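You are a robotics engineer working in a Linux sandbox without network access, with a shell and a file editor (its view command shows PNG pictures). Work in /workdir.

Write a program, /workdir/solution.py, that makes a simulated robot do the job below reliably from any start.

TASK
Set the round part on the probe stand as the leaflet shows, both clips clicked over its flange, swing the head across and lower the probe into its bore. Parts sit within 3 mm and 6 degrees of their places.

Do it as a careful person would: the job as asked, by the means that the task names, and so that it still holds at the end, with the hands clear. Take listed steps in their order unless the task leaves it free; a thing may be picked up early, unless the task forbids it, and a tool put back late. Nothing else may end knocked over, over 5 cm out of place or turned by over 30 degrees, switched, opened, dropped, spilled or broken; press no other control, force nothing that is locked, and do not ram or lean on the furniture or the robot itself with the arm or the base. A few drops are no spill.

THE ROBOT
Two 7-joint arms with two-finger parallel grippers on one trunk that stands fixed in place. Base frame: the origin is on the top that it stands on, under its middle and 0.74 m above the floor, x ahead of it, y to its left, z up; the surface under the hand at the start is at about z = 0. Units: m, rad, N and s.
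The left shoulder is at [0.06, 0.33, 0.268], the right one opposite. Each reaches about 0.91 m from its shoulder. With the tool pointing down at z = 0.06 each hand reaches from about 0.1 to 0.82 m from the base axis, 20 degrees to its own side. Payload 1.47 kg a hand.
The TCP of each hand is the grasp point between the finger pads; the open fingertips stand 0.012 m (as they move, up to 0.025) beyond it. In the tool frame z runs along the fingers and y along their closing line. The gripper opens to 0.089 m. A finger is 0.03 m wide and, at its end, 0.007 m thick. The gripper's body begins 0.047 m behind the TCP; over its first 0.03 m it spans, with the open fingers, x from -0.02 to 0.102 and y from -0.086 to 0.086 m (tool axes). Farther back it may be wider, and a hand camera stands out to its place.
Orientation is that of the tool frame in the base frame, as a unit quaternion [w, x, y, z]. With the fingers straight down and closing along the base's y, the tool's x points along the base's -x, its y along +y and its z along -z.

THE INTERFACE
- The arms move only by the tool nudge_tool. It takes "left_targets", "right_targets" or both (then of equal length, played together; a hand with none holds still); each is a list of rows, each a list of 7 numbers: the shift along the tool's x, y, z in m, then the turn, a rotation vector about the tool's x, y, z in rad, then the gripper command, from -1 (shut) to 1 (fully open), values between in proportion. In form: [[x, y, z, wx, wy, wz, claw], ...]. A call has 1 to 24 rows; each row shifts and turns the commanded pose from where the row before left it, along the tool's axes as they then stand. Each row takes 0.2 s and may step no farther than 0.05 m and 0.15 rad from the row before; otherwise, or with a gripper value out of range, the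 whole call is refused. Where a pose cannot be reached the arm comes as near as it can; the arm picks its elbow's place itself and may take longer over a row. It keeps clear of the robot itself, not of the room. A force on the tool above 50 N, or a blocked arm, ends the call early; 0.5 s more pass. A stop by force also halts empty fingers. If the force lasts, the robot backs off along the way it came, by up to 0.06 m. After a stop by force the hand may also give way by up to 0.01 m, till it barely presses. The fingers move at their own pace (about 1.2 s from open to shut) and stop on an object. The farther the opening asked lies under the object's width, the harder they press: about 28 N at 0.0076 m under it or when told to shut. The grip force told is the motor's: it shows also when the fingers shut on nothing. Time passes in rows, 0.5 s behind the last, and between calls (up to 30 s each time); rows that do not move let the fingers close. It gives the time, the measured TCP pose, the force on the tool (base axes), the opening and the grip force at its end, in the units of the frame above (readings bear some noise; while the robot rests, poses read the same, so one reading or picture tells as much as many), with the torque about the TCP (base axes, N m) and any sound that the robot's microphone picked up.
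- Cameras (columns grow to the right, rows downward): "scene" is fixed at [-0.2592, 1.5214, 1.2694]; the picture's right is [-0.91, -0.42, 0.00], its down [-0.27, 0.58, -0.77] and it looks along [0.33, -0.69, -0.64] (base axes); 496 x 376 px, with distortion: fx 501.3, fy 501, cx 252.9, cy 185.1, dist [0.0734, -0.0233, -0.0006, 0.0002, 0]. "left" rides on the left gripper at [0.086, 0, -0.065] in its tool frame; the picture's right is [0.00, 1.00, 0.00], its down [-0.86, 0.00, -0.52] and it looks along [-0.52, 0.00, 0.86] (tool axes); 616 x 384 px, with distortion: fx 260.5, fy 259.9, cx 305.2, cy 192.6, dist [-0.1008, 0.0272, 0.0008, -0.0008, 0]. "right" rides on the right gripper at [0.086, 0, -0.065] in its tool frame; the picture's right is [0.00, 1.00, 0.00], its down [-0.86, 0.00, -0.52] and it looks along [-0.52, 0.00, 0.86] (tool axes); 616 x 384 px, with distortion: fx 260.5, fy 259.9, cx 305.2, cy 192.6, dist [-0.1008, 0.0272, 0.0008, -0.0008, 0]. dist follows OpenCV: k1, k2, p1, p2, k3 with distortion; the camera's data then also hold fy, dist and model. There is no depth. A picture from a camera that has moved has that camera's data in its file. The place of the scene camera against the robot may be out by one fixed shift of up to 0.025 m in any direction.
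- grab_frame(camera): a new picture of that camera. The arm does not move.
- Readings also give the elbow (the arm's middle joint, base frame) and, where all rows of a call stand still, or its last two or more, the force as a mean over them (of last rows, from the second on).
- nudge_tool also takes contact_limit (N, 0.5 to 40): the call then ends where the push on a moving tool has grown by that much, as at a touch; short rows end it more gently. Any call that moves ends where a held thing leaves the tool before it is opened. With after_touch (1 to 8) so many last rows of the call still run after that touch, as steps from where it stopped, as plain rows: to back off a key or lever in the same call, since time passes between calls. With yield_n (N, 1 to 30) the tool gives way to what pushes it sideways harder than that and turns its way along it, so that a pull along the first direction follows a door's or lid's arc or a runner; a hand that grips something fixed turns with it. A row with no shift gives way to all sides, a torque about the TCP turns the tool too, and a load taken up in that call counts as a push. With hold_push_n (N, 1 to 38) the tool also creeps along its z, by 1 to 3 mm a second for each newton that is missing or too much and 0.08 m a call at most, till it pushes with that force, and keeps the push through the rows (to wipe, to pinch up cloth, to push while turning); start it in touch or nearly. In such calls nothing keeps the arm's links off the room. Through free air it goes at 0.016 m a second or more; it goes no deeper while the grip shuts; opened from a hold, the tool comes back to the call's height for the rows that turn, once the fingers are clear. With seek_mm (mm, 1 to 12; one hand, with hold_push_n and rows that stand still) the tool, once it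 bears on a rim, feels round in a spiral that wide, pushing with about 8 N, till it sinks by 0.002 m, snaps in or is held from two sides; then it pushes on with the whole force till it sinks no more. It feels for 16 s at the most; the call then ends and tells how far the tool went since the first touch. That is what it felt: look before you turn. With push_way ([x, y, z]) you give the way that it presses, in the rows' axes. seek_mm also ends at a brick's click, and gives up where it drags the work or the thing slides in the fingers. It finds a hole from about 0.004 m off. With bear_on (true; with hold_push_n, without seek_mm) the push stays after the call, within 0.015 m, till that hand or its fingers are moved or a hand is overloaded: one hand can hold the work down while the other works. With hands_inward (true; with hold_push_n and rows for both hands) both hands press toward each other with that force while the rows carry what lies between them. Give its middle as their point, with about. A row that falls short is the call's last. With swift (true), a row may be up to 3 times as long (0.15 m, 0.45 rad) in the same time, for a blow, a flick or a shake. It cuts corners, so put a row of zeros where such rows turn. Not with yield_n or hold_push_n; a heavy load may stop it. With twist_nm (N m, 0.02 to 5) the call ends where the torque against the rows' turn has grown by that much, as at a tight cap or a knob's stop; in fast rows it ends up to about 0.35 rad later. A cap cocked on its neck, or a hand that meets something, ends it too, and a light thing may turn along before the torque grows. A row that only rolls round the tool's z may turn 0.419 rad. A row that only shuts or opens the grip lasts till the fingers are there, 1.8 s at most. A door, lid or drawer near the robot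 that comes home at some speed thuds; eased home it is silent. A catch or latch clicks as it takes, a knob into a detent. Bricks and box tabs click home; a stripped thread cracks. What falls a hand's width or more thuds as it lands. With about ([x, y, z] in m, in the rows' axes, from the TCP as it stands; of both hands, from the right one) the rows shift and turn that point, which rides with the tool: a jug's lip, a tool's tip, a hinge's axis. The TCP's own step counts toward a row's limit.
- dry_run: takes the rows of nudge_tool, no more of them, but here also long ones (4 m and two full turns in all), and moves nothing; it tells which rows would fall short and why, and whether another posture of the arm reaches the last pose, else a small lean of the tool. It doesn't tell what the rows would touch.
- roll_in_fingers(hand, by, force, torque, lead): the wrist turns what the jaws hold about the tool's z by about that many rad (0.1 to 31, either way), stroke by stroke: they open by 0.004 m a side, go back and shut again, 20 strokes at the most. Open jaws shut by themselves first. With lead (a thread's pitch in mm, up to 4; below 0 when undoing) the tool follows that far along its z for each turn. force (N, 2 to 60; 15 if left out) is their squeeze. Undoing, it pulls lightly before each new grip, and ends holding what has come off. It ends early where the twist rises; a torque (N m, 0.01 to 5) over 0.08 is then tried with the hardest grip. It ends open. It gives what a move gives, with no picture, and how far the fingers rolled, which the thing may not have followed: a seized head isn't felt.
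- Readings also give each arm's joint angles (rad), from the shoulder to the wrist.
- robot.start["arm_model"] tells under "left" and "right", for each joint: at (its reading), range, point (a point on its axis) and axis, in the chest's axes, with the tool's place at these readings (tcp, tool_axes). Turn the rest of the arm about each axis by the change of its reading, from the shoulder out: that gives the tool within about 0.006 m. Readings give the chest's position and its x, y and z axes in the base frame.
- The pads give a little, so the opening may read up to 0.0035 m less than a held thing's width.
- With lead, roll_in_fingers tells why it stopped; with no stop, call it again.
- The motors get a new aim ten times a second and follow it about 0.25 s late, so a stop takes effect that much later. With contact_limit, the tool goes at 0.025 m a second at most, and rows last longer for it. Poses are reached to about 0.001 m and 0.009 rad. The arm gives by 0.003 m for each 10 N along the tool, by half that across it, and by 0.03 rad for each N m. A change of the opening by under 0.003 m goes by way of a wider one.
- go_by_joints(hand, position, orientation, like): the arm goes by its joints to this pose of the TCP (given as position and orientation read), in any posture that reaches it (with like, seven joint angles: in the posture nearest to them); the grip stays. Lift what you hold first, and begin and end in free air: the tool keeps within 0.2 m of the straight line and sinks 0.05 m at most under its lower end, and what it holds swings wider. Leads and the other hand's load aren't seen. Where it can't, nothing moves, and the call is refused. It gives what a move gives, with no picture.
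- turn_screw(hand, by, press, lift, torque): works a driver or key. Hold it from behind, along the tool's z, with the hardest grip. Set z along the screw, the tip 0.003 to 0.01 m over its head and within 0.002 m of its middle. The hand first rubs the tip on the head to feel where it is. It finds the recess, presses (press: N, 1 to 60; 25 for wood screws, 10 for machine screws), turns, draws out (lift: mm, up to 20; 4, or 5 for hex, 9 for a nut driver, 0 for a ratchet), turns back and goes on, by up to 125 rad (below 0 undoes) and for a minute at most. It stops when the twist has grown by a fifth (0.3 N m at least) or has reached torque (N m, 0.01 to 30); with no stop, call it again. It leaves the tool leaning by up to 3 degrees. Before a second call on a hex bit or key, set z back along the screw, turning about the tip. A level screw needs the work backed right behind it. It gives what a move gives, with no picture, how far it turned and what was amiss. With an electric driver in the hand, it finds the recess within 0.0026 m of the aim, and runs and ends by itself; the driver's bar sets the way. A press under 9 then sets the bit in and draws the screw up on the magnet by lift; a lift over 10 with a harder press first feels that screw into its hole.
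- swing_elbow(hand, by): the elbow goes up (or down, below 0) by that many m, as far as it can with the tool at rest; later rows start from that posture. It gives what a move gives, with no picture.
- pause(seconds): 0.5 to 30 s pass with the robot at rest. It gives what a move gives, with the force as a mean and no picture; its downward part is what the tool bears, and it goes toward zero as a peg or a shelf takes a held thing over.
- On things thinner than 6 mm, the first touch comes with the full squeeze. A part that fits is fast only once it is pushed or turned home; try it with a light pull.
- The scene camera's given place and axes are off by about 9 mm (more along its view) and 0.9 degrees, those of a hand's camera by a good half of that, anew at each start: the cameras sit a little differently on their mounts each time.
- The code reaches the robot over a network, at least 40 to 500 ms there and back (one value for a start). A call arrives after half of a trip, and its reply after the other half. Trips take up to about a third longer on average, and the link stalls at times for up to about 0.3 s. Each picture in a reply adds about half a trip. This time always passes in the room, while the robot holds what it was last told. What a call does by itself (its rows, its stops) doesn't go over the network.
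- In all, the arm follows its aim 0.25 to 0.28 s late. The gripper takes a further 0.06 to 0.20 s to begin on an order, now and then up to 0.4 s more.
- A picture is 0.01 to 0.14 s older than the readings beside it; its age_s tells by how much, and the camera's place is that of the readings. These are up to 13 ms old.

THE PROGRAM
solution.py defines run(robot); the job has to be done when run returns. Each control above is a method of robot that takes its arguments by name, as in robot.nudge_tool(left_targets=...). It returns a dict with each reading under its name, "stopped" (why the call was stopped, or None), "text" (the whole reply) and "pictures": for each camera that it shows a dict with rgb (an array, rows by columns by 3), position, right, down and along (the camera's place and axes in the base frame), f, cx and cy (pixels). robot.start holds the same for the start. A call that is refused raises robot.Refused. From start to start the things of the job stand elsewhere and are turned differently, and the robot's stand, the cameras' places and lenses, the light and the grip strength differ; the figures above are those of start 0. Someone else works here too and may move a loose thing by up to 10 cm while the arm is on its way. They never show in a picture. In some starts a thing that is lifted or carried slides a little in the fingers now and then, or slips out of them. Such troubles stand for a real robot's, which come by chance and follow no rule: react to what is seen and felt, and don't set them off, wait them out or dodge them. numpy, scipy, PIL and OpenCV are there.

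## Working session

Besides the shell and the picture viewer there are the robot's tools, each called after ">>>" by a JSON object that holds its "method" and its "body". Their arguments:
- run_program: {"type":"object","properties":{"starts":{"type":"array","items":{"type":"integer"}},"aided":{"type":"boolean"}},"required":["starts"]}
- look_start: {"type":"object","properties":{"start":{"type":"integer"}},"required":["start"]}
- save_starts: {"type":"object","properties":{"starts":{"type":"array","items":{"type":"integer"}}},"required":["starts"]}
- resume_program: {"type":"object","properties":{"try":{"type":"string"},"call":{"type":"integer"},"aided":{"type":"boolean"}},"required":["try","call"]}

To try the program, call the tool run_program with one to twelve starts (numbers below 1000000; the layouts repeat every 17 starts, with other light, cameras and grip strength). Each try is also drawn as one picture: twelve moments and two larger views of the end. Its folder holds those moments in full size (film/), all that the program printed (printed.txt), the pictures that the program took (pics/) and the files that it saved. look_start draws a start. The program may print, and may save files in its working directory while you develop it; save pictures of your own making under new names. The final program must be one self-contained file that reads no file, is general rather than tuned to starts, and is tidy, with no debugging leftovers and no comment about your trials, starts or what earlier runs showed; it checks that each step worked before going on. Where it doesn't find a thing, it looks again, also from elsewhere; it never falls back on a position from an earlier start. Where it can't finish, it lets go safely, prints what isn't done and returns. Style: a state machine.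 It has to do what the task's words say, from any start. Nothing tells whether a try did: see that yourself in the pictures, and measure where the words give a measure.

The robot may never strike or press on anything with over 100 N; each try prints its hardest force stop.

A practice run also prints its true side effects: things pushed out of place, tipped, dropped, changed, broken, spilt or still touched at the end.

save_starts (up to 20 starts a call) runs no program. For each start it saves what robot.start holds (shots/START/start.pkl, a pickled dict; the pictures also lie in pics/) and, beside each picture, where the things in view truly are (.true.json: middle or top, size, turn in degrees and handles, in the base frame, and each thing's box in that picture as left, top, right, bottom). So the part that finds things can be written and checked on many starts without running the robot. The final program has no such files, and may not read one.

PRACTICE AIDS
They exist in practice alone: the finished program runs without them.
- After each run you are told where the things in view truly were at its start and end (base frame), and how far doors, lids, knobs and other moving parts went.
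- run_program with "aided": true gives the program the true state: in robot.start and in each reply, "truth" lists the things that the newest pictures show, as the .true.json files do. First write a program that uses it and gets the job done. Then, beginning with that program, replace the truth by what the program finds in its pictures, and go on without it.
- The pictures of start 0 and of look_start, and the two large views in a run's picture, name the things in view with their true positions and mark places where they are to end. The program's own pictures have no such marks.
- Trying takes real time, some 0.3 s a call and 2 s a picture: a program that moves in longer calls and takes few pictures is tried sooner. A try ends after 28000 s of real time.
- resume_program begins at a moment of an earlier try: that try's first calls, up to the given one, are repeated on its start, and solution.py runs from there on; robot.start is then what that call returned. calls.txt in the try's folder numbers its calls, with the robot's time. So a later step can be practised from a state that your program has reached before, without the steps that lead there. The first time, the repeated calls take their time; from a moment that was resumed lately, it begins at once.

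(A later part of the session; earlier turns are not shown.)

>>> {"method": "run_program", "body": {"starts": [114,115,116,117,118,119,120,121,122,123,124,125]}}

```text
start 114: the program ran to its end; ended at 973 s after 534 calls; force stops 0; side effects: none; picture: runs/042_start114/film.png
truly, at the start (base frame, m): glass insert middle [0.218, 0.529, 0.007], turned 157.0 degrees; round part middle [0.077, 0.488, 0.012], turned -30.0 degrees; centring pin middle [0.236, 0.14, 0.019], turned 132.0 degrees; centring pin middle [0.477, 0.352, 0.019], turned 106.0 degrees; stage clip middle [0.145, 0.457, 0.01], turned -26.0 degrees; stage clip middle [0.186, 0.274, 0.007], turned -176.0 degrees; blue mandrel middle [0.058, 0.704, 0.025], turned 90.0 degrees; blue mandrel middle [0.112, 0.704, 0.025], turned 90.0 degrees; blue mandrel middle [0.058, 0.65, 0.025], turned 90.0 degrees; datum ball middle [0.166, 0.704, 0.031], turned 90.0 degrees; carrying knob middle [-0.01, 0.718, 0.02], turned 90.0 degrees; blue mandrel middle [0.112, 0.65, 0.025], turned 90.0 degrees; carrying knob middle [-0.01, 0.78, 0.02], turned 90.0 degrees; datum ball middle [0.166, 0.65, 0.031], turned 90.0 degrees; mandrel holder middle [0.139, 0.677, 0.01], turned -90.0 degrees; datum ball middle [0.22, 0.704, 0.031], turned 90.0 degrees
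truly, at the end (base frame, m): glass insert middle [0.263, 0.418, 0.042], turned 174.0 degrees; round part middle [0.077, 0.488, 0.012], turned -30.0 degrees; centring pin middle [0.299, 0.418, 0.047], turned 121.0 degrees; centring pin middle [0.246, 0.332, 0.006], turned -95.0 degrees; centring pin middle [0.238, 0.443, 0.047], turned -165.0 degrees; stage clip middle [0.145, 0.457, 0.01], turned -26.0 degrees; stage clip middle [0.186, 0.274, 0.007], turned -176.0 degrees; pin holder middle [0.269, 0.24, 0.01], turned -90.0 degrees; swivel column middle [0.386, 0.418, 0.118], turned to 0.0 degrees (shut 0.0, open 90.0); small probe head middle [0.37, 0.5, 0.2], slid to 0.0 (shut 0.0, open 0.05); datum ball middle [0.166, 0.65, 0.031], turned 90.0 degrees; blue bezel middle [0.276, -0.012, 0.004], turned -90.0 degrees; blue mandrel middle [0.112, 0.65, 0.025], turned 90.0 degrees; leaflet middle [0.614, 0.332, 0.133], turned -89.0 degrees; mandrel holder middle [0.139, 0.677, 0.01], turned -90.0 degrees; blue mandrel middle [0.058, 0.65, 0.025], turned 90.0 degrees
truly, parts that move: small probe head slides from 0 (shut) to 50 (open) mm: 0 at the start, 0 to 0 on the way, 0 at the end; swivel column turns from 0 (shut) to 90 (open) degrees: 0 at the start, 0 to 0 on the way, 0 at the end
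setback: the arm stopped on its way (stopped (left hand): the held thing left the tool; the commanded pose is now the measured one)
setback: the arm does not keep to its route
setback: the fingers cannot get at the centring pin
setback: the fingers cannot get at the centring pin
setback: the fingers cannot get at the centring pin
setback: the fingers cannot get at the centring pin
setback: the fingers cannot get at the centring pin
setback: the fingers cannot get at the centring pin
not done: setting centring pin 3, setting the round part, setting the left clip, setting the right clip, swinging the head across, lowering the probe
real 1114 cpu 149 seated 3

start 115: the program ran to its end; ended at 1132 s after 624 calls; force stops 0; side effects: none; picture: runs/042_start115/film.png
truly, at the start (base frame, m): glass insert middle [0.348, 0.656, 0.007], turned 74.0 degrees; round part middle [0.406, 0.361, 0.012], turned 32.0 degrees; centring pin middle [0.205, 0.208, 0.006], turned 5.0 degrees; centring pin middle [0.197, 0.25, 0.006], turned 163.0 degrees; centring pin middle [0.16, 0.486, 0.019], turned 88.0 degrees; stage clip middle [0.325, 0.248, 0.007], turned 110.0 degrees; stage clip middle [0.24, 0.615, 0.007], turned 47.0 degrees; clear window ring middle [0.436, 0.071, 0.004], turned 90.0 degrees; leaflet middle [0.623, -0.115, 0.133], turned -90.0 degrees; blue mandrel middle [0.058, 0.75, 0.025], turned 90.0 degrees; blue mandrel middle [0.112, 0.75, 0.025], turned 90.0 degrees; blue mandrel middle [0.058, 0.804, 0.025], turned 90.0 degrees; datum ball middle [0.166, 0.75, 0.031], turned 90.0 degrees; blue mandrel middle [0.112, 0.804, 0.025], turned 90.0 degrees; blue bezel middle [0.276, 0.088, 0.004], turned -90.0 degrees; datum ball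 middle [0.166, 0.804, 0.031], turned 90.0 degrees
truly, at the end (base frame, m): glass insert middle [0.264, 0.518, 0.042], turned -16.0 degrees; round part middle [0.265, 0.519, 0.061], turned 12.0 degrees; centring pin middle [0.239, 0.543, 0.047], turned -22.0 degrees; centring pin middle [0.239, 0.493, 0.047], turned -148.0 degrees; centring pin middle [0.3, 0.519, 0.047], turned 147.0 degrees; stage clip middle [0.264, 0.559, 0.052], turned 1.0 degrees; stage clip middle [0.264, 0.478, 0.052], turned 178.0 degrees; small probe head middle [0.304, 0.503, 0.15], slid to 0.05 (shut 0.0, open 0.05); swivel column middle [0.386, 0.518, 0.118], turned to 89.7 degrees (shut 0.0, open 90.0); pin holder middle [0.259, 0.328, 0.01], turned -94.0 degrees; mandrel holder middle [0.139, 0.777, 0.01], turned -90.0 degrees; leaflet middle [0.623, 0.413, 0.133], turned -91.0 degrees
truly, parts that move: small probe head slides from 0 (shut) to 50 (open) mm: 0 at the start, 0 to 50 on the way, 50 at the end; swivel column turns from 0 (shut) to 90 (open) degrees: 0 at the start, 0 to 90 on the way, 89.7 at the end
done: the part is clipped to the stand and the probe is in its bore
real 1351 cpu 157 seated 7

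start 116: the program ran to its end; ended at 999 s after 588 calls; force stops 0; side effects: none; picture: runs/042_start116/film.png
truly, at the start (base frame, m): glass insert middle [0.2, 0.463, 0.007], turned 4.0 degrees; round part middle [0.389, 0.182, 0.012], turned 174.0 degrees; centring pin middle [0.259, 0.228, 0.019], turned -23.0 degrees; centring pin middle [0.096, 0.436, 0.019], turned -71.0 degrees; centring pin middle [0.214, 0.001, 0.019], turned 47.0 degrees; stage clip middle [0.148, 0.231, 0.007], turned -82.0 degrees; stage clip middle [0.375, 0.107, 0.007], turned -74.0 degrees; leaflet middle [0.594, 0.182, 0.133], turned -88.0 degrees; clear window ring middle [0.436, -0.129, 0.004], turned 90.0 degrees; carrying knob middle [-0.01, 0.68, 0.02], turned 90.0 degrees; swivel column middle [0.386, 0.318, 0.118], turned to 0.0 degrees (shut 0.0, open 90.0); black thumb nut middle [0.014, 0.742, 0.007], turned 90.0 degrees; blue mandrel middle [0.058, 0.604, 0.025], turned 90.0 degrees; blue mandrel middle [0.112, 0.604, 0.025], turned 90.0 degrees; carrying knob middle [-0.01, 0.618, 0.02], turned 90.0 degrees; black thumb nut middle [0.014, 0.8, 0.007], turned 90.0 degrees
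truly, at the end (base frame, m): glass insert middle [0.264, 0.317, 0.042], turned -95.0 degrees; round part middle [0.263, 0.32, 0.061], turned 116.0 degrees; centring pin middle [0.299, 0.318, 0.047], turned 132.0 degrees; centring pin middle [0.238, 0.344, 0.047], turned 90.0 degrees; centring pin middle [0.239, 0.293, 0.047], turned 40.0 degrees; stage clip middle [0.264, 0.278, 0.052], turned 180.0 degrees; stage clip middle [0.264, 0.359, 0.052], turned 0.0 degrees; small probe head middle [0.304, 0.303, 0.15], slid to 0.05 (shut 0.0, open 0.05); swivel column middle [0.386, 0.318, 0.118], turned to 89.6 degrees (shut 0.0, open 90.0); blue mandrel middle [0.112, 0.55, 0.025], turned 90.0 degrees; mandrel holder middle [0.139, 0.577, 0.01], turned -90.0 degrees; blue mandrel middle [0.112, 0.604, 0.025], turned 90.0 degrees; blue mandrel middle [0.058, 0.55, 0.025], turned 90.0 degrees; blue mandrel middle [0.058, 0.604, 0.025], turned 90.0 degrees; pin holder middle [0.269, 0.14, 0.01], turned -90.0 degrees; carrying knob middle [-0.01, 0.618, 0.02], turned 90.0 degrees
truly, parts that move: swivel column turns from 0 (shut) to 90 (open) degrees: 0 at the start, 0 to 90 on the way, 89.6 at the end; small probe head slides from 0 (shut) to 50 (open) mm: 0 at the start, 0 to 50 on the way, 50 at the end
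done: the part is clipped to the stand and the probe is in its bore
real 1193 cpu 140 seated 7

start 117: the program ran to its end; ended at 1069 s after 665 calls; force stops 0; side effects: none; picture: runs/042_start117/film.png
truly, at the start (base frame, m): glass insert middle [0.218, 0.657, 0.007], turned -125.0 degrees; round part middle [0.389, 0.646, 0.012], turned -152.0 degrees; centring pin middle [0.187, 0.336, 0.019], turned 114.0 degrees; centring pin middle [0.144, 0.462, 0.019], turned -27.0 degrees; centring pin middle [0.442, 0.22, 0.019], turned -34.0 degrees; stage clip middle [0.148, 0.593, 0.016], turned 46.0 degrees; stage clip middle [0.356, 0.318, 0.007], turned 79.0 degrees; clear window ring middle [0.436, 0.071, 0.004], turned 90.0 degrees; blue bezel middle [0.276, 0.088, 0.004], turned -90.0 degrees; blue mandrel middle [0.058, 0.75, 0.025], turned 90.0 degrees; blue mandrel middle [0.112, 0.75, 0.025], turned 90.0 degrees; blue mandrel middle [0.058, 0.804, 0.025], turned 90.0 degrees; datum ball middle [0.166, 0.75, 0.031], turned 90.0 degrees; blue mandrel middle [0.112, 0.804, 0.025], turned 90.0 degrees; datum ball middle [0.166, 0.804, 0.031], turned 90.0 degrees; carrying knob middle [-0.01, 0.818, 0.02], turned 90.0 degrees
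truly, at the end (base frame, m): glass insert middle [0.264, 0.518, 0.042], turned 86.0 degrees; round part middle [0.263, 0.519, 0.061], turned -66.0 degrees; centring pin middle [0.299, 0.518, 0.047], turned -35.0 degrees; centring pin middle [0.238, 0.544, 0.047], turned -136.0 degrees; centring pin middle [0.238, 0.493, 0.047], turned 13.0 degrees; stage clip middle [0.263, 0.559, 0.052], turned -2.0 degrees; stage clip middle [0.264, 0.478, 0.052], turned -180.0 degrees; small probe head middle [0.304, 0.503, 0.15], slid to 0.05 (shut 0.0, open 0.05); swivel column middle [0.386, 0.518, 0.118], turned to 89.7 degrees (shut 0.0, open 90.0); pin holder middle [0.269, 0.34, 0.01], turned -90.0 degrees; datum ball middle [0.166, 0.75, 0.031], turned 90.0 degrees; blue mandrel middle [0.112, 0.75, 0.025], turned 90.0 degrees; leaflet middle [0.569, 0.394, 0.133], turned -90.0 degrees; datum ball middle [0.22, 0.804, 0.031], turned 90.0 degrees; datum ball middle [0.166, 0.804, 0.031], turned 90.0 degrees; mandrel holder middle [0.139, 0.777, 0.01], turned -90.0 degrees
truly, parts that move: small probe head slides from 0 (shut) to 50 (open) mm: 0 at the start, 0 to 50 on the way, 50 at the end; swivel column turns from 0 (shut) to 90 (open) degrees: 0 at the start, 0 to 90 on the way, 89.7 at the end
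setback: the round part does not sit as it should
setback: the clip has left the fingers
setback: the left clip has sprung out again
done: the part is clipped to the stand and the probe is in its bore
real 1365 cpu 172 seated 7

start 118: the program ran to its end; ended at 910 s after 574 calls; force stops 0; side effects: none; picture: runs/042_start118/film.png
truly, at the start (base frame, m): glass insert middle [0.116, 0.551, 0.007], turned 21.0 degrees; round part middle [0.089, 0.443, 0.012], turned -172.0 degrees; centring pin middle [0.057, 0.227, 0.019], turned 154.0 degrees; centring pin middle [0.157, 0.272, 0.019], turned -171.0 degrees; centring pin middle [0.295, 0.153, 0.019], turned 86.0 degrees; stage clip middle [0.397, 0.31, 0.007], turned -157.0 degrees; stage clip middle [0.242, 0.132, 0.007], turned -110.0 degrees; clear window ring middle [0.436, -0.029, 0.004], turned 90.0 degrees; blue mandrel middle [0.058, 0.704, 0.025], turned 90.0 degrees; blue mandrel middle [0.112, 0.704, 0.025], turned 90.0 degrees; blue mandrel middle [0.058, 0.65, 0.025], turned 90.0 degrees; datum ball middle [0.166, 0.704, 0.031], turned 90.0 degrees; carrying knob middle [-0.01, 0.718, 0.02], turned 90.0 degrees; blue mandrel middle [0.112, 0.65, 0.025], turned 90.0 degrees; carrying knob middle [-0.01, 0.78, 0.02], turned 90.0 degrees; datum ball middle [0.166, 0.65, 0.031], turned 90.0 degrees
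truly, at the end (base frame, m): glass insert middle [0.265, 0.418, 0.042], turned -51.0 degrees; round part middle [0.264, 0.418, 0.061], turned 96.0 degrees; centring pin middle [0.239, 0.443, 0.047], turned -174.0 degrees; centring pin middle [0.3, 0.418, 0.047], turned 3.0 degrees; centring pin middle [0.239, 0.393, 0.047], turned 28.0 degrees; stage clip middle [0.264, 0.459, 0.052], turned -1.0 degrees; stage clip middle [0.264, 0.378, 0.052], turned -179.0 degrees; small probe head middle [0.304, 0.403, 0.15], slid to 0.05 (shut 0.0, open 0.05); swivel column middle [0.386, 0.418, 0.118], turned to 89.8 degrees (shut 0.0, open 90.0); pin holder middle [0.269, 0.24, 0.01], turned -90.0 degrees; datum ball middle [0.22, 0.704, 0.031], turned 90.0 degrees; leaflet middle [0.589, 0.263, 0.133], turned -92.0 degrees
truly, parts that move: small probe head slides from 0 (shut) to 50 (open) mm: 0 at the start, 0 to 50 on the way, 50 at the end; swivel column turns from 0 (shut) to 90 (open) degrees: 0 at the start, 0 to 90 on the way, 89.8 at the end
setback: the fingers did not close on the round part
done: the part is clipped to the stand and the probe is in its bore
real 1135 cpu 136 seated 7

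start 119: the program ran to its end; ended at 1501 s after 803 calls; force stops 0; side effects: none; picture: runs/042_start119/film.png
truly, at the start (base frame, m): glass insert middle [0.332, 0.675, 0.007], turned 53.0 degrees; round part middle [0.126, 0.548, 0.012], turned -125.0 degrees; centring pin middle [0.351, 0.215, 0.019], turned -169.0 degrees; centring pin middle [0.081, 0.405, 0.019], turned -157.0 degrees; centring pin middle [0.16, 0.37, 0.006], turned -149.0 degrees; stage clip middle [0.198, 0.33, 0.007], turned -29.0 degrees; stage clip middle [0.348, 0.356, 0.007], turned -23.0 degrees; blue mandrel middle [0.058, 0.75, 0.025], turned 90.0 degrees; blue mandrel middle [0.112, 0.75, 0.025], turned 90.0 degrees; blue mandrel middle [0.058, 0.804, 0.025], turned 90.0 degrees; datum ball middle [0.166, 0.75, 0.031], turned 90.0 degrees; blue mandrel middle [0.112, 0.804, 0.025], turned 90.0 degrees; datum ball middle [0.166, 0.804, 0.031], turned 90.0 degrees; carrying knob middle [-0.01, 0.818, 0.02], turned 90.0 degrees; mandrel holder middle [0.139, 0.777, 0.01], turned -90.0 degrees; leaflet middle [0.623, -0.115, 0.133], turned -90.0 degrees
truly, at the end (base frame, m): glass insert middle [0.264, 0.518, 0.042], turned 35.0 degrees; round part middle [0.265, 0.518, 0.061], turned 142.0 degrees; centring pin middle [0.238, 0.544, 0.047], turned -60.0 degrees; centring pin middle [0.239, 0.493, 0.047], turned 47.0 degrees; stage clip middle [0.264, 0.558, 0.052], turned 0.0 degrees; small probe head middle [0.304, 0.503, 0.15], slid to 0.05 (shut 0.0, open 0.05); swivel column middle [0.386, 0.518, 0.118], turned to 89.8 degrees (shut 0.0, open 90.0); pin holder middle [0.269, 0.34, 0.01], turned -90.0 degrees; datum ball middle [0.166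, 0.75, 0.031], turned 90.0 degrees; leaflet middle [0.586, 0.473, 0.133], turned -99.0 degrees; datum ball middle [0.22, 0.804, 0.031], turned 90.0 degrees; datum ball middle [0.166, 0.804, 0.031], turned 90.0 degrees; mandrel holder middle [0.139, 0.777, 0.01], turned -90.0 degrees
truly, parts that move: small probe head slides from 0 (shut) to 50 (open) mm: 0 at the start, 0 to 50 on the way, 50 at the end; swivel column turns from 0 (shut) to 90 (open) degrees: 0 at the start, 0 to 90 on the way, 89.8 at the end
setback: the fingers did not close on the centring pin
setback: the fingers touched something on their way to the centring pin
setback: the round part does not sit as it should
setback: the hand is caught, or has lost its load
setback: the right clip has sprung out again
done: the part is clipped to the stand and the probe is in its bore
real 1714 cpu 221 seated 7

start 120: the program ran to its end; ended at 1252 s after 696 calls; force stops 0; side effects: none; picture: runs/042_start120/film.png
truly, at the start (base frame, m): glass insert middle [0.248, 0.472, 0.007], turned -74.0 degrees; round part middle [0.411, 0.451, 0.012], turned 124.0 degrees; centring pin middle [0.135, 0.239, 0.019], turned 46.0 degrees; centring pin middle [0.434, 0.239, 0.019], turned -155.0 degrees; centring pin middle [0.364, 0.024, 0.019], turned -148.0 degrees; stage clip middle [0.167, 0.078, 0.007], turned 103.0 degrees; stage clip middle [0.134, 0.111, 0.007], turned -176.0 degrees; small probe head middle [0.37, 0.4, 0.2], slid to 0.0 (shut 0.0, open 0.05); swivel column middle [0.386, 0.318, 0.118], turned to -0.0 degrees (shut 0.0, open 90.0); clear window ring middle [0.436, -0.129, 0.004], turned 90.0 degrees; leaflet middle [0.608, 0.245, 0.133], turned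 -94.0 degrees; leaflet middle [0.392, 0.785, 0.133], turned -90.0 degrees; blue bezel middle [0.276, -0.112, 0.004], turned -90.0 degrees; pin holder middle [0.229, 0.129, 0.01], turned -60.0 degrees; leaflet middle [0.623, -0.315, 0.133], turned -90.0 degrees
truly, at the end (base frame, m): glass insert middle [0.264, 0.317, 0.042], turned -129.0 degrees; round part middle [0.265, 0.318, 0.061], turned -39.0 degrees; centring pin middle [0.3, 0.318, 0.047], turned -28.0 degrees; centring pin middle [0.239, 0.343, 0.047], turned -56.0 degrees; centring pin middle [0.239, 0.293, 0.047], turned -26.0 degrees; stage clip middle [0.264, 0.278, 0.052], turned 180.0 degrees; stage clip middle [0.264, 0.359, 0.052], turned 0.0 degrees; small probe head middle [0.304, 0.303, 0.15], slid to 0.05 (shut 0.0, open 0.05); swivel column middle [0.386, 0.318, 0.118], turned to 90.0 degrees (shut 0.0, open 90.0); blue mandrel middle [0.112, 0.55, 0.025], turned 90.0 degrees; mandrel holder middle [0.139, 0.577, 0.01], turned -90.0 degrees; pin holder middle [0.229, 0.129, 0.01], turned -60.0 degrees; carrying knob middle [-0.01, 0.618, 0.02], turned 90.0 degrees; leaflet middle [0.392, 0.785, 0.133], turned -90.0 degrees; leaflet middle [0.608, 0.245, 0.133], turned -94.0 degrees
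truly, parts that move: small probe head slides from 0 (shut) to 50 (open) mm: 0 at the start, 0 to 50 on the way, 50 at the end; swivel column turns from 0 (shut) to 90 (open) degrees: -0 at the start, -0 to 90 on the way, 90 at the end
done: the part is clipped to the stand and the probe is in its bore
real 1492 cpu 178 seated 7

start 121: the program ran to its end; ended at 1376 s after 776 calls; force stops 0; side effects: none; picture: runs/042_start121/film.png
truly, at the start (base frame, m): glass insert middle [0.136, 0.204, 0.007], turned -99.0 degrees; round part middle [0.36, 0.503, 0.012], turned 99.0 degrees; centring pin middle [0.169, 0.31, 0.019], turned 12.0 degrees; centring pin middle [0.387, 0.225, 0.019], turned -104.0 degrees; centring pin middle [0.365, 0.064, 0.019], turned -96.0 degrees; stage clip middle [0.172, 0.401, 0.007], turned 133.0 degrees; stage clip middle [0.401, 0.148, 0.007], turned -169.0 degrees; small probe head middle [0.37, 0.4, 0.2], slid to 0.0 (shut 0.0, open 0.05); swivel column middle [0.386, 0.318, 0.118], turned to 0.0 degrees (shut 0.0, open 90.0); leaflet middle [0.581, 0.202, 0.133], turned -78.0 degrees; clear window ring middle [0.436, -0.129, 0.004], turned 90.0 degrees; blue bezel middle [0.276, -0.112, 0.004], turned -90.0 degrees; pin holder middle [0.269, 0.14, 0.01], turned -90.0 degrees; leaflet middle [0.392, 0.785, 0.133], turned -90.0 degrees; leaflet middle [0.623, -0.315, 0.133], turned -90.0 degrees; mandrel holder middle [0.139, 0.577, 0.01], turned -90.0 degrees
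truly, at the end (base frame, m): glass insert middle [0.264, 0.318, 0.042], turned -118.0 degrees; round part middle [0.263, 0.318, 0.061], turned -168.0 degrees; centring pin middle [0.239, 0.293, 0.047], turned 104.0 degrees; centring pin middle [0.3, 0.318, 0.047], turned -94.0 degrees; centring pin middle [0.239, 0.344, 0.047], turned 48.0 degrees; stage clip middle [0.264, 0.359, 0.052], turned 0.0 degrees; stage clip middle [0.264, 0.278, 0.052], turned 180.0 degrees; small probe head middle [0.304, 0.303, 0.15], slid to 0.05 (shut 0.0, open 0.05); swivel column middle [0.386, 0.318, 0.118], turned to 90.0 degrees (shut 0.0, open 90.0); datum ball middle [0.166, 0.55, 0.031], turned 90.0 degrees; blue mandrel middle [0.112, 0.55, 0.025], turned 90.0 degrees; mandrel holder middle [0.139, 0.577, 0.01], turned -90.0 degrees; blue mandrel middle [0.112, 0.604, 0.025], turned 90.0 degrees; blue mandrel middle [0.058, 0.55, 0.025], turned 90.0 degrees; blue mandrel middle [0.058, 0.604, 0.025], turned 90.0 degrees; pin holder middle [0.269, 0.14, 0.01], turned -90.0 degrees
truly, parts that move: small probe head slides from 0 (shut) to 50 (open) mm: 0 at the start, 0 to 50 on the way, 50 at the end; swivel column turns from 0 (shut) to 90 (open) degrees: 0 at the start, 0 to 90 on the way, 90 at the end
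setback: the arm stopped on its way (stopped (left hand): the held thing left the tool; the commanded pose is now the measured one)
setback: the fingers did not close on the centring pin
setback: the hand is caught, or has lost its load
setback: the left clip does not sit as it should
done: the part is clipped to the stand and the probe is in its bore
real 1655 cpu 209 seated 7

start 122: the program ran to its end; ended at 906 s after 577 calls; force stops 0; side effects: none; picture: runs/042_start122/film.png
truly, at the start (base frame, m): glass insert middle [0.205, 0.534, 0.007], turned -24.0 degrees; round part middle [0.109, 0.432, 0.012], turned -171.0 degrees; centring pin middle [0.175, 0.312, 0.019], turned -8.0 degrees; centring pin middle [0.386, 0.234, 0.019], turned -78.0 degrees; centring pin middle [0.312, 0.126, 0.019], turned -60.0 degrees; stage clip middle [0.175, 0.244, 0.007], turned 59.0 degrees; stage clip middle [0.139, 0.164, 0.007], turned 51.0 degrees; blue mandrel middle [0.058, 0.704, 0.025], turned 90.0 degrees; clear window ring middle [0.436, -0.029, 0.004], turned 90.0 degrees; blue mandrel middle [0.112, 0.704, 0.025], turned 90.0 degrees; blue mandrel middle [0.058, 0.65, 0.025], turned 90.0 degrees; datum ball middle [0.166, 0.704, 0.031], turned 90.0 degrees; carrying knob middle [-0.01, 0.718, 0.02], turned 90.0 degrees; blue mandrel middle [0.112, 0.65, 0.025], turned 90.0 degrees; carrying knob middle [-0.01, 0.78, 0.02], turned 90.0 degrees; datum ball middle [0.166, 0.65, 0.031], turned 90.0 degrees
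truly, at the end (base frame, m): glass insert middle [0.264, 0.417, 0.042], turned -129.0 degrees; round part middle [0.265, 0.417, 0.061], turned 50.0 degrees; centring pin middle [0.239, 0.443, 0.047], turned 100.0 degrees; centring pin middle [0.3, 0.418, 0.047], turned 47.0 degrees; centring pin middle [0.238, 0.393, 0.047], turned -16.0 degrees; stage clip middle [0.264, 0.459, 0.052], turned -1.0 degrees; stage clip middle [0.264, 0.378, 0.052], turned 180.0 degrees; small probe head middle [0.304, 0.402, 0.15], slid to 0.05 (shut 0.0, open 0.05); swivel column middle [0.386, 0.418, 0.118], turned to 90.0 degrees (shut 0.0, open 90.0); pin holder middle [0.269, 0.24, 0.01], turned -90.0 degrees; datum ball middle [0.166, 0.65, 0.031], turned 90.0 degrees; blue mandrel middle [0.112, 0.65, 0.025], turned 90.0 degrees; leaflet middle [0.606, 0.362, 0.133], turned -94.0 degrees; mandrel holder middle [0.139, 0.677, 0.01], turned -90.0 degrees
truly, parts that move: small probe head slides from 0 (shut) to 50 (open) mm: 0 at the start, 0 to 50 on the way, 50 at the end; swivel column turns from 0 (shut) to 90 (open) degrees: 0 at the start, 0 to 90 on the way, 90 at the end
setback: the glass insert is not where it was
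done: the part is clipped to the stand and the probe is in its bore
real 1176 cpu 148 seated 7

start 123: the program ran to its end; ended at 956 s after 526 calls; force stops 0; side effects: none; picture: runs/042_start123/film.png
truly, at the start (base frame, m): glass insert middle [0.092, 0.66, 0.007], turned 59.0 degrees; round part middle [0.118, 0.519, 0.012], turned -26.0 degrees; centring pin middle [0.285, 0.243, 0.019], turned 30.0 degrees; centring pin middle [0.232, 0.607, 0.019], turned -133.0 degrees; centring pin middle [0.343, 0.246, 0.019], turned 81.0 degrees; stage clip middle [0.166, 0.419, 0.007], turned 115.0 degrees; stage clip middle [0.408, 0.371, 0.007], turned -109.0 degrees; clear window ring middle [0.436, 0.071, 0.004], turned 90.0 degrees; blue bezel middle [0.276, 0.088, 0.004], turned -90.0 degrees; blue mandrel middle [0.058, 0.75, 0.025], turned 90.0 degrees; blue mandrel middle [0.112, 0.75, 0.025], turned 90.0 degrees; blue mandrel middle [0.058, 0.804, 0.025], turned 90.0 degrees; lamp housing middle [0.292, -0.115, 0.037], turned -90.0 degrees; datum ball middle [0.166, 0.75, 0.031], turned 90.0 degrees; blue mandrel middle [0.112, 0.804, 0.025], turned 90.0 degrees; datum ball middle [0.166, 0.804, 0.031], turned 90.0 degrees
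truly, at the end (base frame, m): glass insert middle [0.264, 0.517, 0.042], turned -83.0 degrees; round part middle [0.265, 0.519, 0.061], turned -125.0 degrees; centring pin middle [0.239, 0.544, 0.047], turned -173.0 degrees; centring pin middle [0.239, 0.492, 0.047], turned 7.0 degrees; centring pin middle [0.3, 0.518, 0.047], turned -45.0 degrees; stage clip middle [0.264, 0.559, 0.052], turned 0.0 degrees; small probe head middle [0.304, 0.503, 0.15], slid to 0.05 (shut 0.0, open 0.05); swivel column middle [0.386, 0.518, 0.118], turned to 90.0 degrees (shut 0.0, open 90.0); pin holder middle [0.269, 0.34, 0.01], turned -90.0 degrees; datum ball middle [0.166, 0.75, 0.031], turned 90.0 degrees; blue mandrel middle [0.112, 0.75, 0.025], turned 90.0 degrees; leaflet middle [0.584, 0.422, 0.133], turned -97.0 degrees; datum ball middle [0.22, 0.804, 0.031], turned 90.0 degrees; datum ball middle [0.166, 0.804, 0.031], turned 90.0 degrees; mandrel holder middle [0.139, 0.777, 0.01], turned -90.0 degrees; blue mandrel middle [0.058, 0.75, 0.025], turned 90.0 degrees
truly, parts that move: small probe head slides from 0 (shut) to 50 (open) mm: 0 at the start, 0 to 50 on the way, 50 at the end; swivel column turns from 0 (shut) to 90 (open) degrees: 0 at the start, 0 to 90 on the way, 90 at the end
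setback: the fingers did not close on the round part
setback: the round part is not where it was
done: the part is clipped to the stand and the probe is in its bore
real 1110 cpu 122 seated 7

start 124: the program ran to its end; ended at 1219 s after 742 calls; force stops 0; side effects: none; picture: runs/042_start124/film.png
truly, at the start (base frame, m): glass insert middle [0.112, 0.231, 0.007], turned 2.0 degrees; round part middle [0.357, 0.496, 0.012], turned -131.0 degrees; centring pin middle [0.417, 0.164, 0.019], turned -115.0 degrees; centring pin middle [0.164, 0.271, 0.019], turned 70.0 degrees; centring pin middle [0.097, 0.116, 0.019], turned -163.0 degrees; stage clip middle [0.361, 0.089, 0.007], turned -101.0 degrees; stage clip middle [0.163, 0.159, 0.007], turned 26.0 degrees; small probe head middle [0.37, 0.4, 0.2], slid to 0.0 (shut 0.0, open 0.05); swivel column middle [0.386, 0.318, 0.118], turned to 0.0 degrees (shut 0.0, open 90.0); leaflet middle [0.571, 0.224, 0.133], turned -87.0 degrees; pin holder middle [0.269, 0.14, 0.01], turned -90.0 degrees; leaflet middle [0.393, 0.785, 0.133], turned -90.0 degrees; clear window ring middle [0.436, -0.129, 0.004], turned 90.0 degrees; blue bezel middle [0.276, -0.112, 0.004], turned -90.0 degrees; mandrel holder middle [0.139, 0.577, 0.01], turned -90.0 degrees
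truly, at the end (base frame, m): glass insert middle [0.263, 0.318, 0.042], turned -27.0 degrees; round part middle [0.263, 0.319, 0.061], turned -25.0 degrees; centring pin middle [0.238, 0.344, 0.047], turned 77.0 degrees; centring pin middle [0.3, 0.318, 0.047], turned -94.0 degrees; centring pin middle [0.238, 0.293, 0.047], turned 50.0 degrees; stage clip middle [0.263, 0.359, 0.052], turned -5.0 degrees; stage clip middle [0.264, 0.278, 0.052], turned 180.0 degrees; small probe head middle [0.304, 0.303, 0.15], slid to 0.05 (shut 0.0, open 0.05); swivel column middle [0.386, 0.318, 0.118], turned to 89.8 degrees (shut 0.0, open 90.0); pin holder middle [0.269, 0.14, 0.01], turned -90.0 degrees; leaflet middle [0.571, 0.224, 0.133], turned -87.0 degrees; mandrel holder middle [0.139, 0.577, 0.01], turned -90.0 degrees; blue mandrel middle [0.058, 0.55, 0.025], turned 90.0 degrees
truly, parts that move: small probe head slides from 0 (shut) to 50 (open) mm: 0 at the start, 0 to 50 on the way, 50 at the end; swivel column turns from 0 (shut) to 90 (open) degrees: 0 at the start, 0 to 90 on the way, 89.8 at the end
setback: the round part does not sit as it should
setback: the clip has been moved
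done: the part is clipped to the stand and the probe is in its bore
real 1463 cpu 186 seated 7

start 125: the program ran to its end; ended at 1160 s after 703 calls; force stops 0; side effects: none; picture: runs/042_start125/film.png
truly, at the start (base frame, m): glass insert middle [0.172, 0.484, 0.007], turned 33.0 degrees; round part middle [0.354, 0.5, 0.012], turned 59.0 degrees; centring pin middle [0.28, 0.265, 0.019], turned -64.0 degrees; centring pin middle [0.314, 0.045, 0.019], turned 74.0 degrees; centring pin middle [0.38, 0.193, 0.019], turned -103.0 degrees; stage clip middle [0.067, 0.25, 0.01], turned -113.0 degrees; stage clip middle [0.393, 0.267, 0.007], turned 23.0 degrees; blue mandrel middle [0.058, 0.654, 0.025], turned 90.0 degrees; carrying knob middle [-0.01, 0.73, 0.02], turned 90.0 degrees; blue mandrel middle [0.112, 0.654, 0.025], turned 90.0 degrees; carrying knob middle [-0.01, 0.668, 0.02], turned 90.0 degrees; datum ball middle [0.166, 0.654, 0.031], turned 90.0 degrees; leaflet middle [0.623, -0.265, 0.133], turned -90.0 degrees; black thumb nut middle [0.014, 0.792, 0.007], turned 90.0 degrees; blue mandrel middle [0.058, 0.6, 0.025], turned 90.0 degrees; blue mandrel middle [0.112, 0.6, 0.025], turned 90.0 degrees
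truly, at the end (base frame, m): round part middle [0.264, 0.367, 0.061], turned 26.0 degrees; centring pin middle [0.299, 0.368, 0.047], turned -131.0 degrees; centring pin middle [0.238, 0.343, 0.047], turned 21.0 degrees; centring pin middle [0.238, 0.393, 0.047], turned -17.0 degrees; stage clip middle [0.264, 0.409, 0.052], turned -1.0 degrees; stage clip middle [0.264, 0.327, 0.052], turned 179.0 degrees; small probe head middle [0.304, 0.353, 0.15], slid to 0.05 (shut 0.0, open 0.05); swivel column middle [0.386, 0.368, 0.118], turned to 89.8 degrees (shut 0.0, open 90.0); pin holder middle [0.269, 0.19, 0.01], turned -90.0 degrees; leaflet middle [0.596, 0.263, 0.133], turned -87.0 degrees
truly, parts that move: small probe head slides from 0 (shut) to 50 (open) mm: 0 at the start, 0 to 50 on the way, 50 at the end; swivel column turns from 0 (shut) to 90 (open) degrees: 0 at the start, 0 to 90 on the way, 89.8 at the end
setback: the clip does not go into its hole
done: the part is clipped to the stand and the probe is in its bore
real 1410 cpu 182 seated 7
```

```bash
cd /workdir; ./lg 042_start114 | grep '^#' | grep -v 'STATE\|# load' | sed -n '12,200p' | cut -c1-170
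```

```text
# plan the glass insert [263. 418.] 2.8 lean 0 0 width 52.0 lift [ 0. -0. 45.] at [ 0. -0. 26.3]
# height 1.4 -> 1.4 lim 3.2 off [ 0.2 -0.1]
# check the glass insert 0.58 [-0.5 -0.4 -0.8 -0.3 0.8 0. ]
# centring pin q0.89 mid [140.8 211.1 18.5] tilt 0.0 axis -111 x 112/0
# plan centring pin 1 [298. 418.] 3.1 lean 40 40 width 12.0 lift [-0. -0. 45.] at [25.5 0. 27.5]
# SETBACK the arm stopped on its way (stopped (left hand): the held thing left the tool; the commanded pose is now the measured one)
# cam [ -3.8 4.5 -9.1 -10.8 1.7 -8. ] stand [262.8 417.6 0. ]
# centring pin q0.69 mid [235.4 139.4 18.5] tilt 0.0 axis 63 x 26/-0
# centring pin q0.67 mid [476. 351.2 18.5] tilt 0.0 axis -154 x -91/-0
# centring pin q0.64 mid [245.1 332.5 6. ] tilt 90.0 axis -3 x 87/-31
# centring pin q0.81 mid [235.7 139.5 18.5] tilt 0.0 axis 91 x 48/-0
# plan centring pin 1 [298. 418.] 2.9 lean 10 10 width 12.0 lift [-0. 0. 45.] at [ 9.6 0. 39.6]
# height -0.2 -> -0.2 lim 3.0 off [ 0. -0.]
# check centring pin 1 0.71 [ 0.1 -1. -0. 0. 0. -0. ]
# centring pin q0.77 mid [476.4 351.9 18.5] tilt 0.0 axis 148 x -12/0
# plan centring pin 2 [238. 443.] 1.9 lean 10 10 width 12.0 lift [-0. 0. 45.] at [12.6 0. 41.1]
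# SETBACK the arm does not keep to its route
# holder q0.80 mid [267.8 240.2 10. ] tilt 0.0 axis 0 x 0/0
# centring pin q0.79 mid [244.9 332.4 6. ] tilt 90.0 axis -5 x 85/73
# SETBACK the fingers cannot get at the centring pin
# centring pin q0.75 mid [476.4 351.5 18.5] tilt 0.0 axis -144 x -149/-0
# plan centring pin 2 [238. 443.] 1.4 lean 20 20 width 12.0 lift [-0. 0. 45.] at [-16.2 -0. 40.2]
# height 10.8 -> -0.2 lim 2.0 off [1. 0.2]
# check centring pin 2 0.64 [-0.4 0.3 -0. 0. 0. -0. ]
# holder q0.80 mid [268. 240.1 10. ] tilt 0.0 axis 0 x 0/0
# centring pin q0.81 mid [245. 332.4 6. ] tilt 90.0 axis -5 x 85/75
# SETBACK the fingers cannot get at the centring pin
# holder q0.80 mid [267.8 240. 10. ] tilt 0.0 axis 0 x 0/0
# centring pin q0.80 mid [245. 332.4 6. ] tilt 90.0 axis -5 x 85/15
# SETBACK the fingers cannot get at the centring pin
# holder q0.80 mid [267.8 240.1 10. ] tilt 0.0 axis 0 x 0/0
# centring pin q0.78 mid [244.9 332.3 6. ] tilt 90.0 axis -5 x -95/22
# SETBACK the fingers cannot get at the centring pin
# holder q0.80 mid [267.7 240.2 10. ] tilt 0.0 axis 0 x 0/0
# centring pin q0.79 mid [245. 332.3 6. ] tilt 90.0 axis -5 x 85/-57
# SETBACK the fingers cannot get at the centring pin
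# holder q0.80 mid [267.7 240. 10. ] tilt 0.0 axis 0 x 0/0
# centring pin q0.79 mid [245. 332.3 6. ] tilt 90.0 axis -4 x 86/27
# SETBACK the fingers cannot get at the centring pin
```

```bash
cd /workdir; ./lg 042_start124 | grep '^#' | grep 'clip\|SETB' | cut -c1-150; for s in 117 119 121 125; do echo == $s; ./lg 042_start$s | grep -B9 'SETBACK.*\(sprung\|clip does not\|left the fingers\|caught\)' | cut -c1-230; done
```

```text
# clip q0.61 mid [360.8 88.7 7.8] tilt 88.6 axis -156 x 114/0
# clip q0.58 mid [161.3 159.8 8.2] tilt 87.9 axis -30 x -120/-8
# SETBACK the round part does not sit as it should
# clip q0.64 mid [360.2 89.1 7. ] tilt 87.3 axis -156 x 114/-3
# clip q0.58 mid [246.7 91.7 32. ] tilt 0.0 axis 0 x -14/0
# plan the left clip [263. 368.] 2.2 lean 10 10 width 16.0 lift [ 0. 0. 45.] at [-10. -0. 61.9]
# check the left clip 0.55 [ 0. -0.2 0. 0. 0. -3.2]
# clip q0.61 mid [161.3 159.4 7.4] tilt 89.3 axis -29 x -119/-5
# SETBACK the clip has been moved
# clip q0.66 mid [159.3 212.5 6.8] tilt 86.6 axis -24 x -113/-4
# clip q0.62 mid [247.4 92. 32. ] tilt 0.0 axis 0 x -15/0
# plan the right clip [263. 268.] 1.7 lean 10 10 width 16.0 lift [ 0. 0. 45.] at [ 7. 0. 60.4]
# check the right clip 0.53 [ 0. -0.2 0. 0. 0. -1.4]
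# review the left clip 0.63 [ 0.8 0. -0. 0. 0. -4.9]
# review the left clip 0.63 [-0.8 -0.1 0. 0. 0. -3.4]
# review the right clip 0.56 [ 0.4 -0.2 0. 0. 0. 0.6]
== 117
372 t597.9 nudge1 [0. 0. 0.] c-0.46 -> [242.8 291.7 120.9] F [-0.8, 0.3, -0.5] gap 23.7 0.1
373 t598.9 go -> [240.7 288.9 115.3] F [0.7, 0.6, -0.4] gap 23.7 0.0 [ 0.5 -0.7 -0. 3. -0.3 1.1 -0.6]
374 PIC v084
375 t602.1 nudge10 [15.4 0. 42.3] c-0.46 {lim4.0} -> [240.2 289.7 70. ] F [0.6, -0.9, -1.4] gap 23.7 0.0
376 t603.1 nudge2 [ 0.3 -0.4 -0.3] c-0.46 {lim4.0} -> [240.8 289. 69.8] F [0.2, -0.4, -0.1] gap 23.7 0.1
377 t604.5 nudge1 [0. 0. 0.] c-1.00 -> [240.8 289. 69.8] F [-0.3, 0.2, 0.6] gap 15.9 28.5
378 PIC v085
# load [ 0.2 -0. 0.3] [-0. 0.3 -0. ]
379 t607.5 nudge7 [-15.3 0. -42.2] c-1.00 {lim13.0} -> [241.1 288.8 115.7] F [-0.4, -0.1, -0.7] gap 0.2 13.8
# SETBACK the clip has left the fingers
--
# load [-0.4 -0.1 0.8] [-0. -0.1 0. ]
464 t754.2 nudge2 [ 0. 0. -0.] c-1.00 {lim4.0} -> [263.6 566.2 118.6] F [1.1, 0.4, -0.5] gap 15.6 27.9
465 t756.2 nudge5 [-9.6 -0. 26.3] c-1.00 {lim4.0} -> [263.7 566.4 89.7] F [-0.5, 1.0, 0.4] gap 15.6 27.8
466 t758.4 nudge11 [-6.8 0.3 18.3] c-1.00 {lim4.0} -> [263.8 566.5 73.9] F [-1.0, 1.0, -1.5] gap 15.6 28.2 heard: snap stopped in row 8 touch
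# height 0.2 -> 0.2 lim 4.0 off [-0.2 0.2]
467 t760.7 nudge8 [0. 0. 0.] c-1.00 {'hold_push_n': 7.0, } -> [263.9 566.5 73.9] F [-6.6, -3.9, 7.4] gap 15.6 28.1
468 t762.3 nudge1 [0. 0. 0.] c-0.50 -> [264. 566.7 73.9] F [-0.3, 0.1, 0.6] gap 21.8 0.1 heard: pop
469 t765.0 nudge7 [ 15.4 -0.1 -42.1] c-0.50 {lim13.0} -> [264.8 566.6 116. ] F [0.5, 0.5, -0.1] gap 21.8 0.1
# STATE check call 469
# SETBACK the left clip has sprung out again
== 119
# STATE pick call 615
616 t1162.9 nudge1 [0. 0. 0.] c-0.46 -> [401.8 215.1 94.8] F [-0.8, 0.2, 0.7] gap 24.1 0.1
617 t1165.0 go -> [358.5 225.1 73.1] F [-0.7, 0.4, -0.5] gap 24.1 0.0 [ 1.1 -0.4 -0.9 2.9 -0.7 0.5 -2.7]
618 PIC v133
619 t1168.7 nudge10 [ 6.3 -0. 44.6] c-0.46 {lim4.0} -> [358.8 225. 28.7] F [-0.2, 0.5, -0.1] gap 24.1 0.0
620 t1170.2 nudge1 [0. 0. 0.] c-1.00 -> [358.7 225. 28.7] F [0.4, 0.8, 0.2] gap 15.8 27.8
621 PIC v134
# load [-0. -0.1 0.5] [ 0. 1.1 -0. ]
622 t1173.7 nudge7 [ -6.3 0. -44.6] c-1.00 {lim13.0} -> [359.3 224.6 72.8] F [0.5, 0.2, -0.1] gap 0.2 22.3 stopped in row 7 (left hand): the held thing left the tool; the commanded pose is now the measured one
# SETBACK the hand is caught, or has lost its load
--
701 t1316.2 nudge2 [0. 0. 0.] c-1.00 {lim4.0} -> [269.6 458.7 132.2] F [-0.1, -0.2, -0.6] gap 16.1 28.1
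702 t1318.3 nudge5 [ 9.6 -0. 26.3] c-1.00 {lim4.0} -> [269.4 458.6 104.2] F [-0.4, 0.2, -0.1] gap 16.1 27.6
703 t1320.1 nudge11 [ 6.7 -0.2 18.3] c-1.00 {lim4.0} -> [269.6 458.4 97.1] F [-0.7, 0.3, -0.3] gap 15.5 27.9 stopped in row 4 touch
704 t1322.5 nudge8 [0. 0. 0.] c-1.00 {'hold_push_n': 6.0, } -> [269.4 458.6 87.4] F [-0.1, -1.3, 4.7] gap 15.5 27.8 heard: snap
# height 9.6 -> -0.1 lim 4.0 off [-0.2 -0. ]
705 t1325.0 nudge8 [0. 0. 0.] c-1.00 {'hold_push_n': 7.0, } -> [269.5 458.6 87.4] F [-1.9, -1.1, 6.1] gap 15.5 28.5
706 t1326.6 nudge1 [0. 0. 0.] c-0.50 -> [269.2 458.6 87.2] F [0.6, 0.2, 0.2] gap 21.8 0.0 heard: pop
707 t1329.6 nudge8 [-15.6 0. -42.3] c-0.50 {lim13.0} -> [269.4 459.1 130.5] F [-0.4, -0.3, 0.5] gap 21.8 0.1
# STATE check call 707
# SETBACK the right clip has sprung out again
== 121
322 t586.1 go -> [267.2 36.9 94.7] F [0.2, -1.1, -0.3] gap 20.4 0.2 [ 1.1 -0.2 -0.1 2.7 -0.4 0.6 -0.8]
323 t588.2 go -> [240.3 18. 89.5] F [0.9, 0.0, 0.2] gap 20.4 0.0 [ 1. -0. -0. 2.5 0.1 0.9 0.2]
324 t589.5 go -> [236.2 20.6 73.3] F [-1.2, -0.7, -1.3] gap 20.4 0.1 [ 1. 0. -0. 2.5 0.1 0.8 0.2] POSTURE [0.8 0. 0.3 2.5 0.1 0.8 0.2]
325 PIC v066
326 t593.0 nudge10 [ 7.8 0. 44.3] c-0.55 {lim4.0} -> [237. 20.4 28.5] F [-0.1, -0.9, 0.1] gap 20.4 0.0
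327 t594.3 nudge1 [0. 0. 0.] c-1.00 -> [236.9 20.1 28.5] F [-0.1, -0.3, 0.3] gap 11.8 27.8
328 PIC v067
# load [-0.2 0.4 0.2] [0. 1. 0.]
329 t597.7 nudge7 [ -7.8 -0. -44.3] c-1.00 {lim13.0} -> [237.2 20.2 73.3] F [1.2, -0.3, -0.2] gap 0.0 20.8 stopped in row 7 (left hand): the held thing left the tool; the commanded pose is now the measured one
# SETBACK the hand is caught, or has lost its load
--
559 t1011.0 go -> [537. 325.4 459.1] F [0.4, -0.8, -0.6] gap 88.8 0.2 [ 0. -0.6 -0. 2.4 1.4 0.3 0.5]
560 t1012.7 go -> [488.8 274.6 386.2] F [0.4, -1.4, -0.3] gap 88.8 0.0 [-0.1 -0.6 -0. 2.4 0.7 0.9 0.3]
561 t1014.4 go -> [341. 387.4 306.2] F [0.4, -0.2, 0.9] gap 88.8 0.0 [-0.3 -0.5 0. 2.3 0. 1.5 0. ]
562 PIC v110
563 t1016.9 go -> [296.7 323.9 265.2] F [-0.1, -0.1, -0.4] gap 88.8 0.0 [ 0.1 -0.6 0.1 2.4 -0.2 1.6 0.8]
564 t1018.7 go -> [257.7 297.6 241.2] F [-0.6, -0.2, -0.3] gap 88.8 0.1 [ 0.6 -0.6 0.1 2.6 -0.4 1.7 1.6]
565 t1020.3 go -> [263.9 285.4 159.8] F [0.1, 1.4, 0.0] gap 88.8 0.0 [ 0.7 -0.4 0.1 2.7 -0.5 1.4 2.2]
566 t1021.8 go -> [240.8 284.7 83. ] F [0.3, -0.7, -0.8] gap 88.8 0.1 [ 0.9 -0.2 0.1 2.9 -0.6 1.2 2.8]
567 PIC v111
# SETBACK the left clip does not sit as it should
== 125
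380 t624.1 go -> [242.3 421.6 124.9] F [-0.9, -0.1, -0.7] gap 15.8 28.3 [-0.3 1.1 -1.2 3. 1.3 2.6 2.6]
381 PIC v072
# load [-0.1 -0. 0. ] [-0. 0. -0.]
382 t625.4 nudge2 [0. 0. 0.] c-1.00 {lim4.0} -> [242.1 421.8 124.8] F [0.4, 0.7, -0.2] gap 15.8 27.2
383 t627.3 nudge5 [-28. -0. -0.] c-1.00 {lim4.0} -> [242. 421.9 97.1] F [0.7, 0.5, -0.1] gap 15.8 27.2
384 t628.4 nudge11 [-19.5 -0.2 0.3] c-1.00 {lim4.0} -> [242.3 421.9 94.3] F [0.1, -0.8, 0.6] gap 15.8 27.7 stopped in row 3 touch
385 t630.6 nudge8 [0. 0. 0.] c-1.00 {'hold_push_n': 6.0, } -> [242.2 422. 94.2] F [-0.4, -0.2, 4.1] gap 15.8 28.1
386 t647.4 nudge8 [0. 0. 0.] c-1.00 {'hold_push_n': 8.0, , 'seek_mm': 4} -> [242.7 422.4 90.7] F [1.6, -0.1, 5.5] gap 15.8 28.2 left hand out of reach, approached as far as the arm can: row 7, 8 (row 7: the arm would meet the robo
# height 14.4 -> 11.0 lim 4.0 off [0.4 0.4]
# SETBACK the clip does not go into its hole
```

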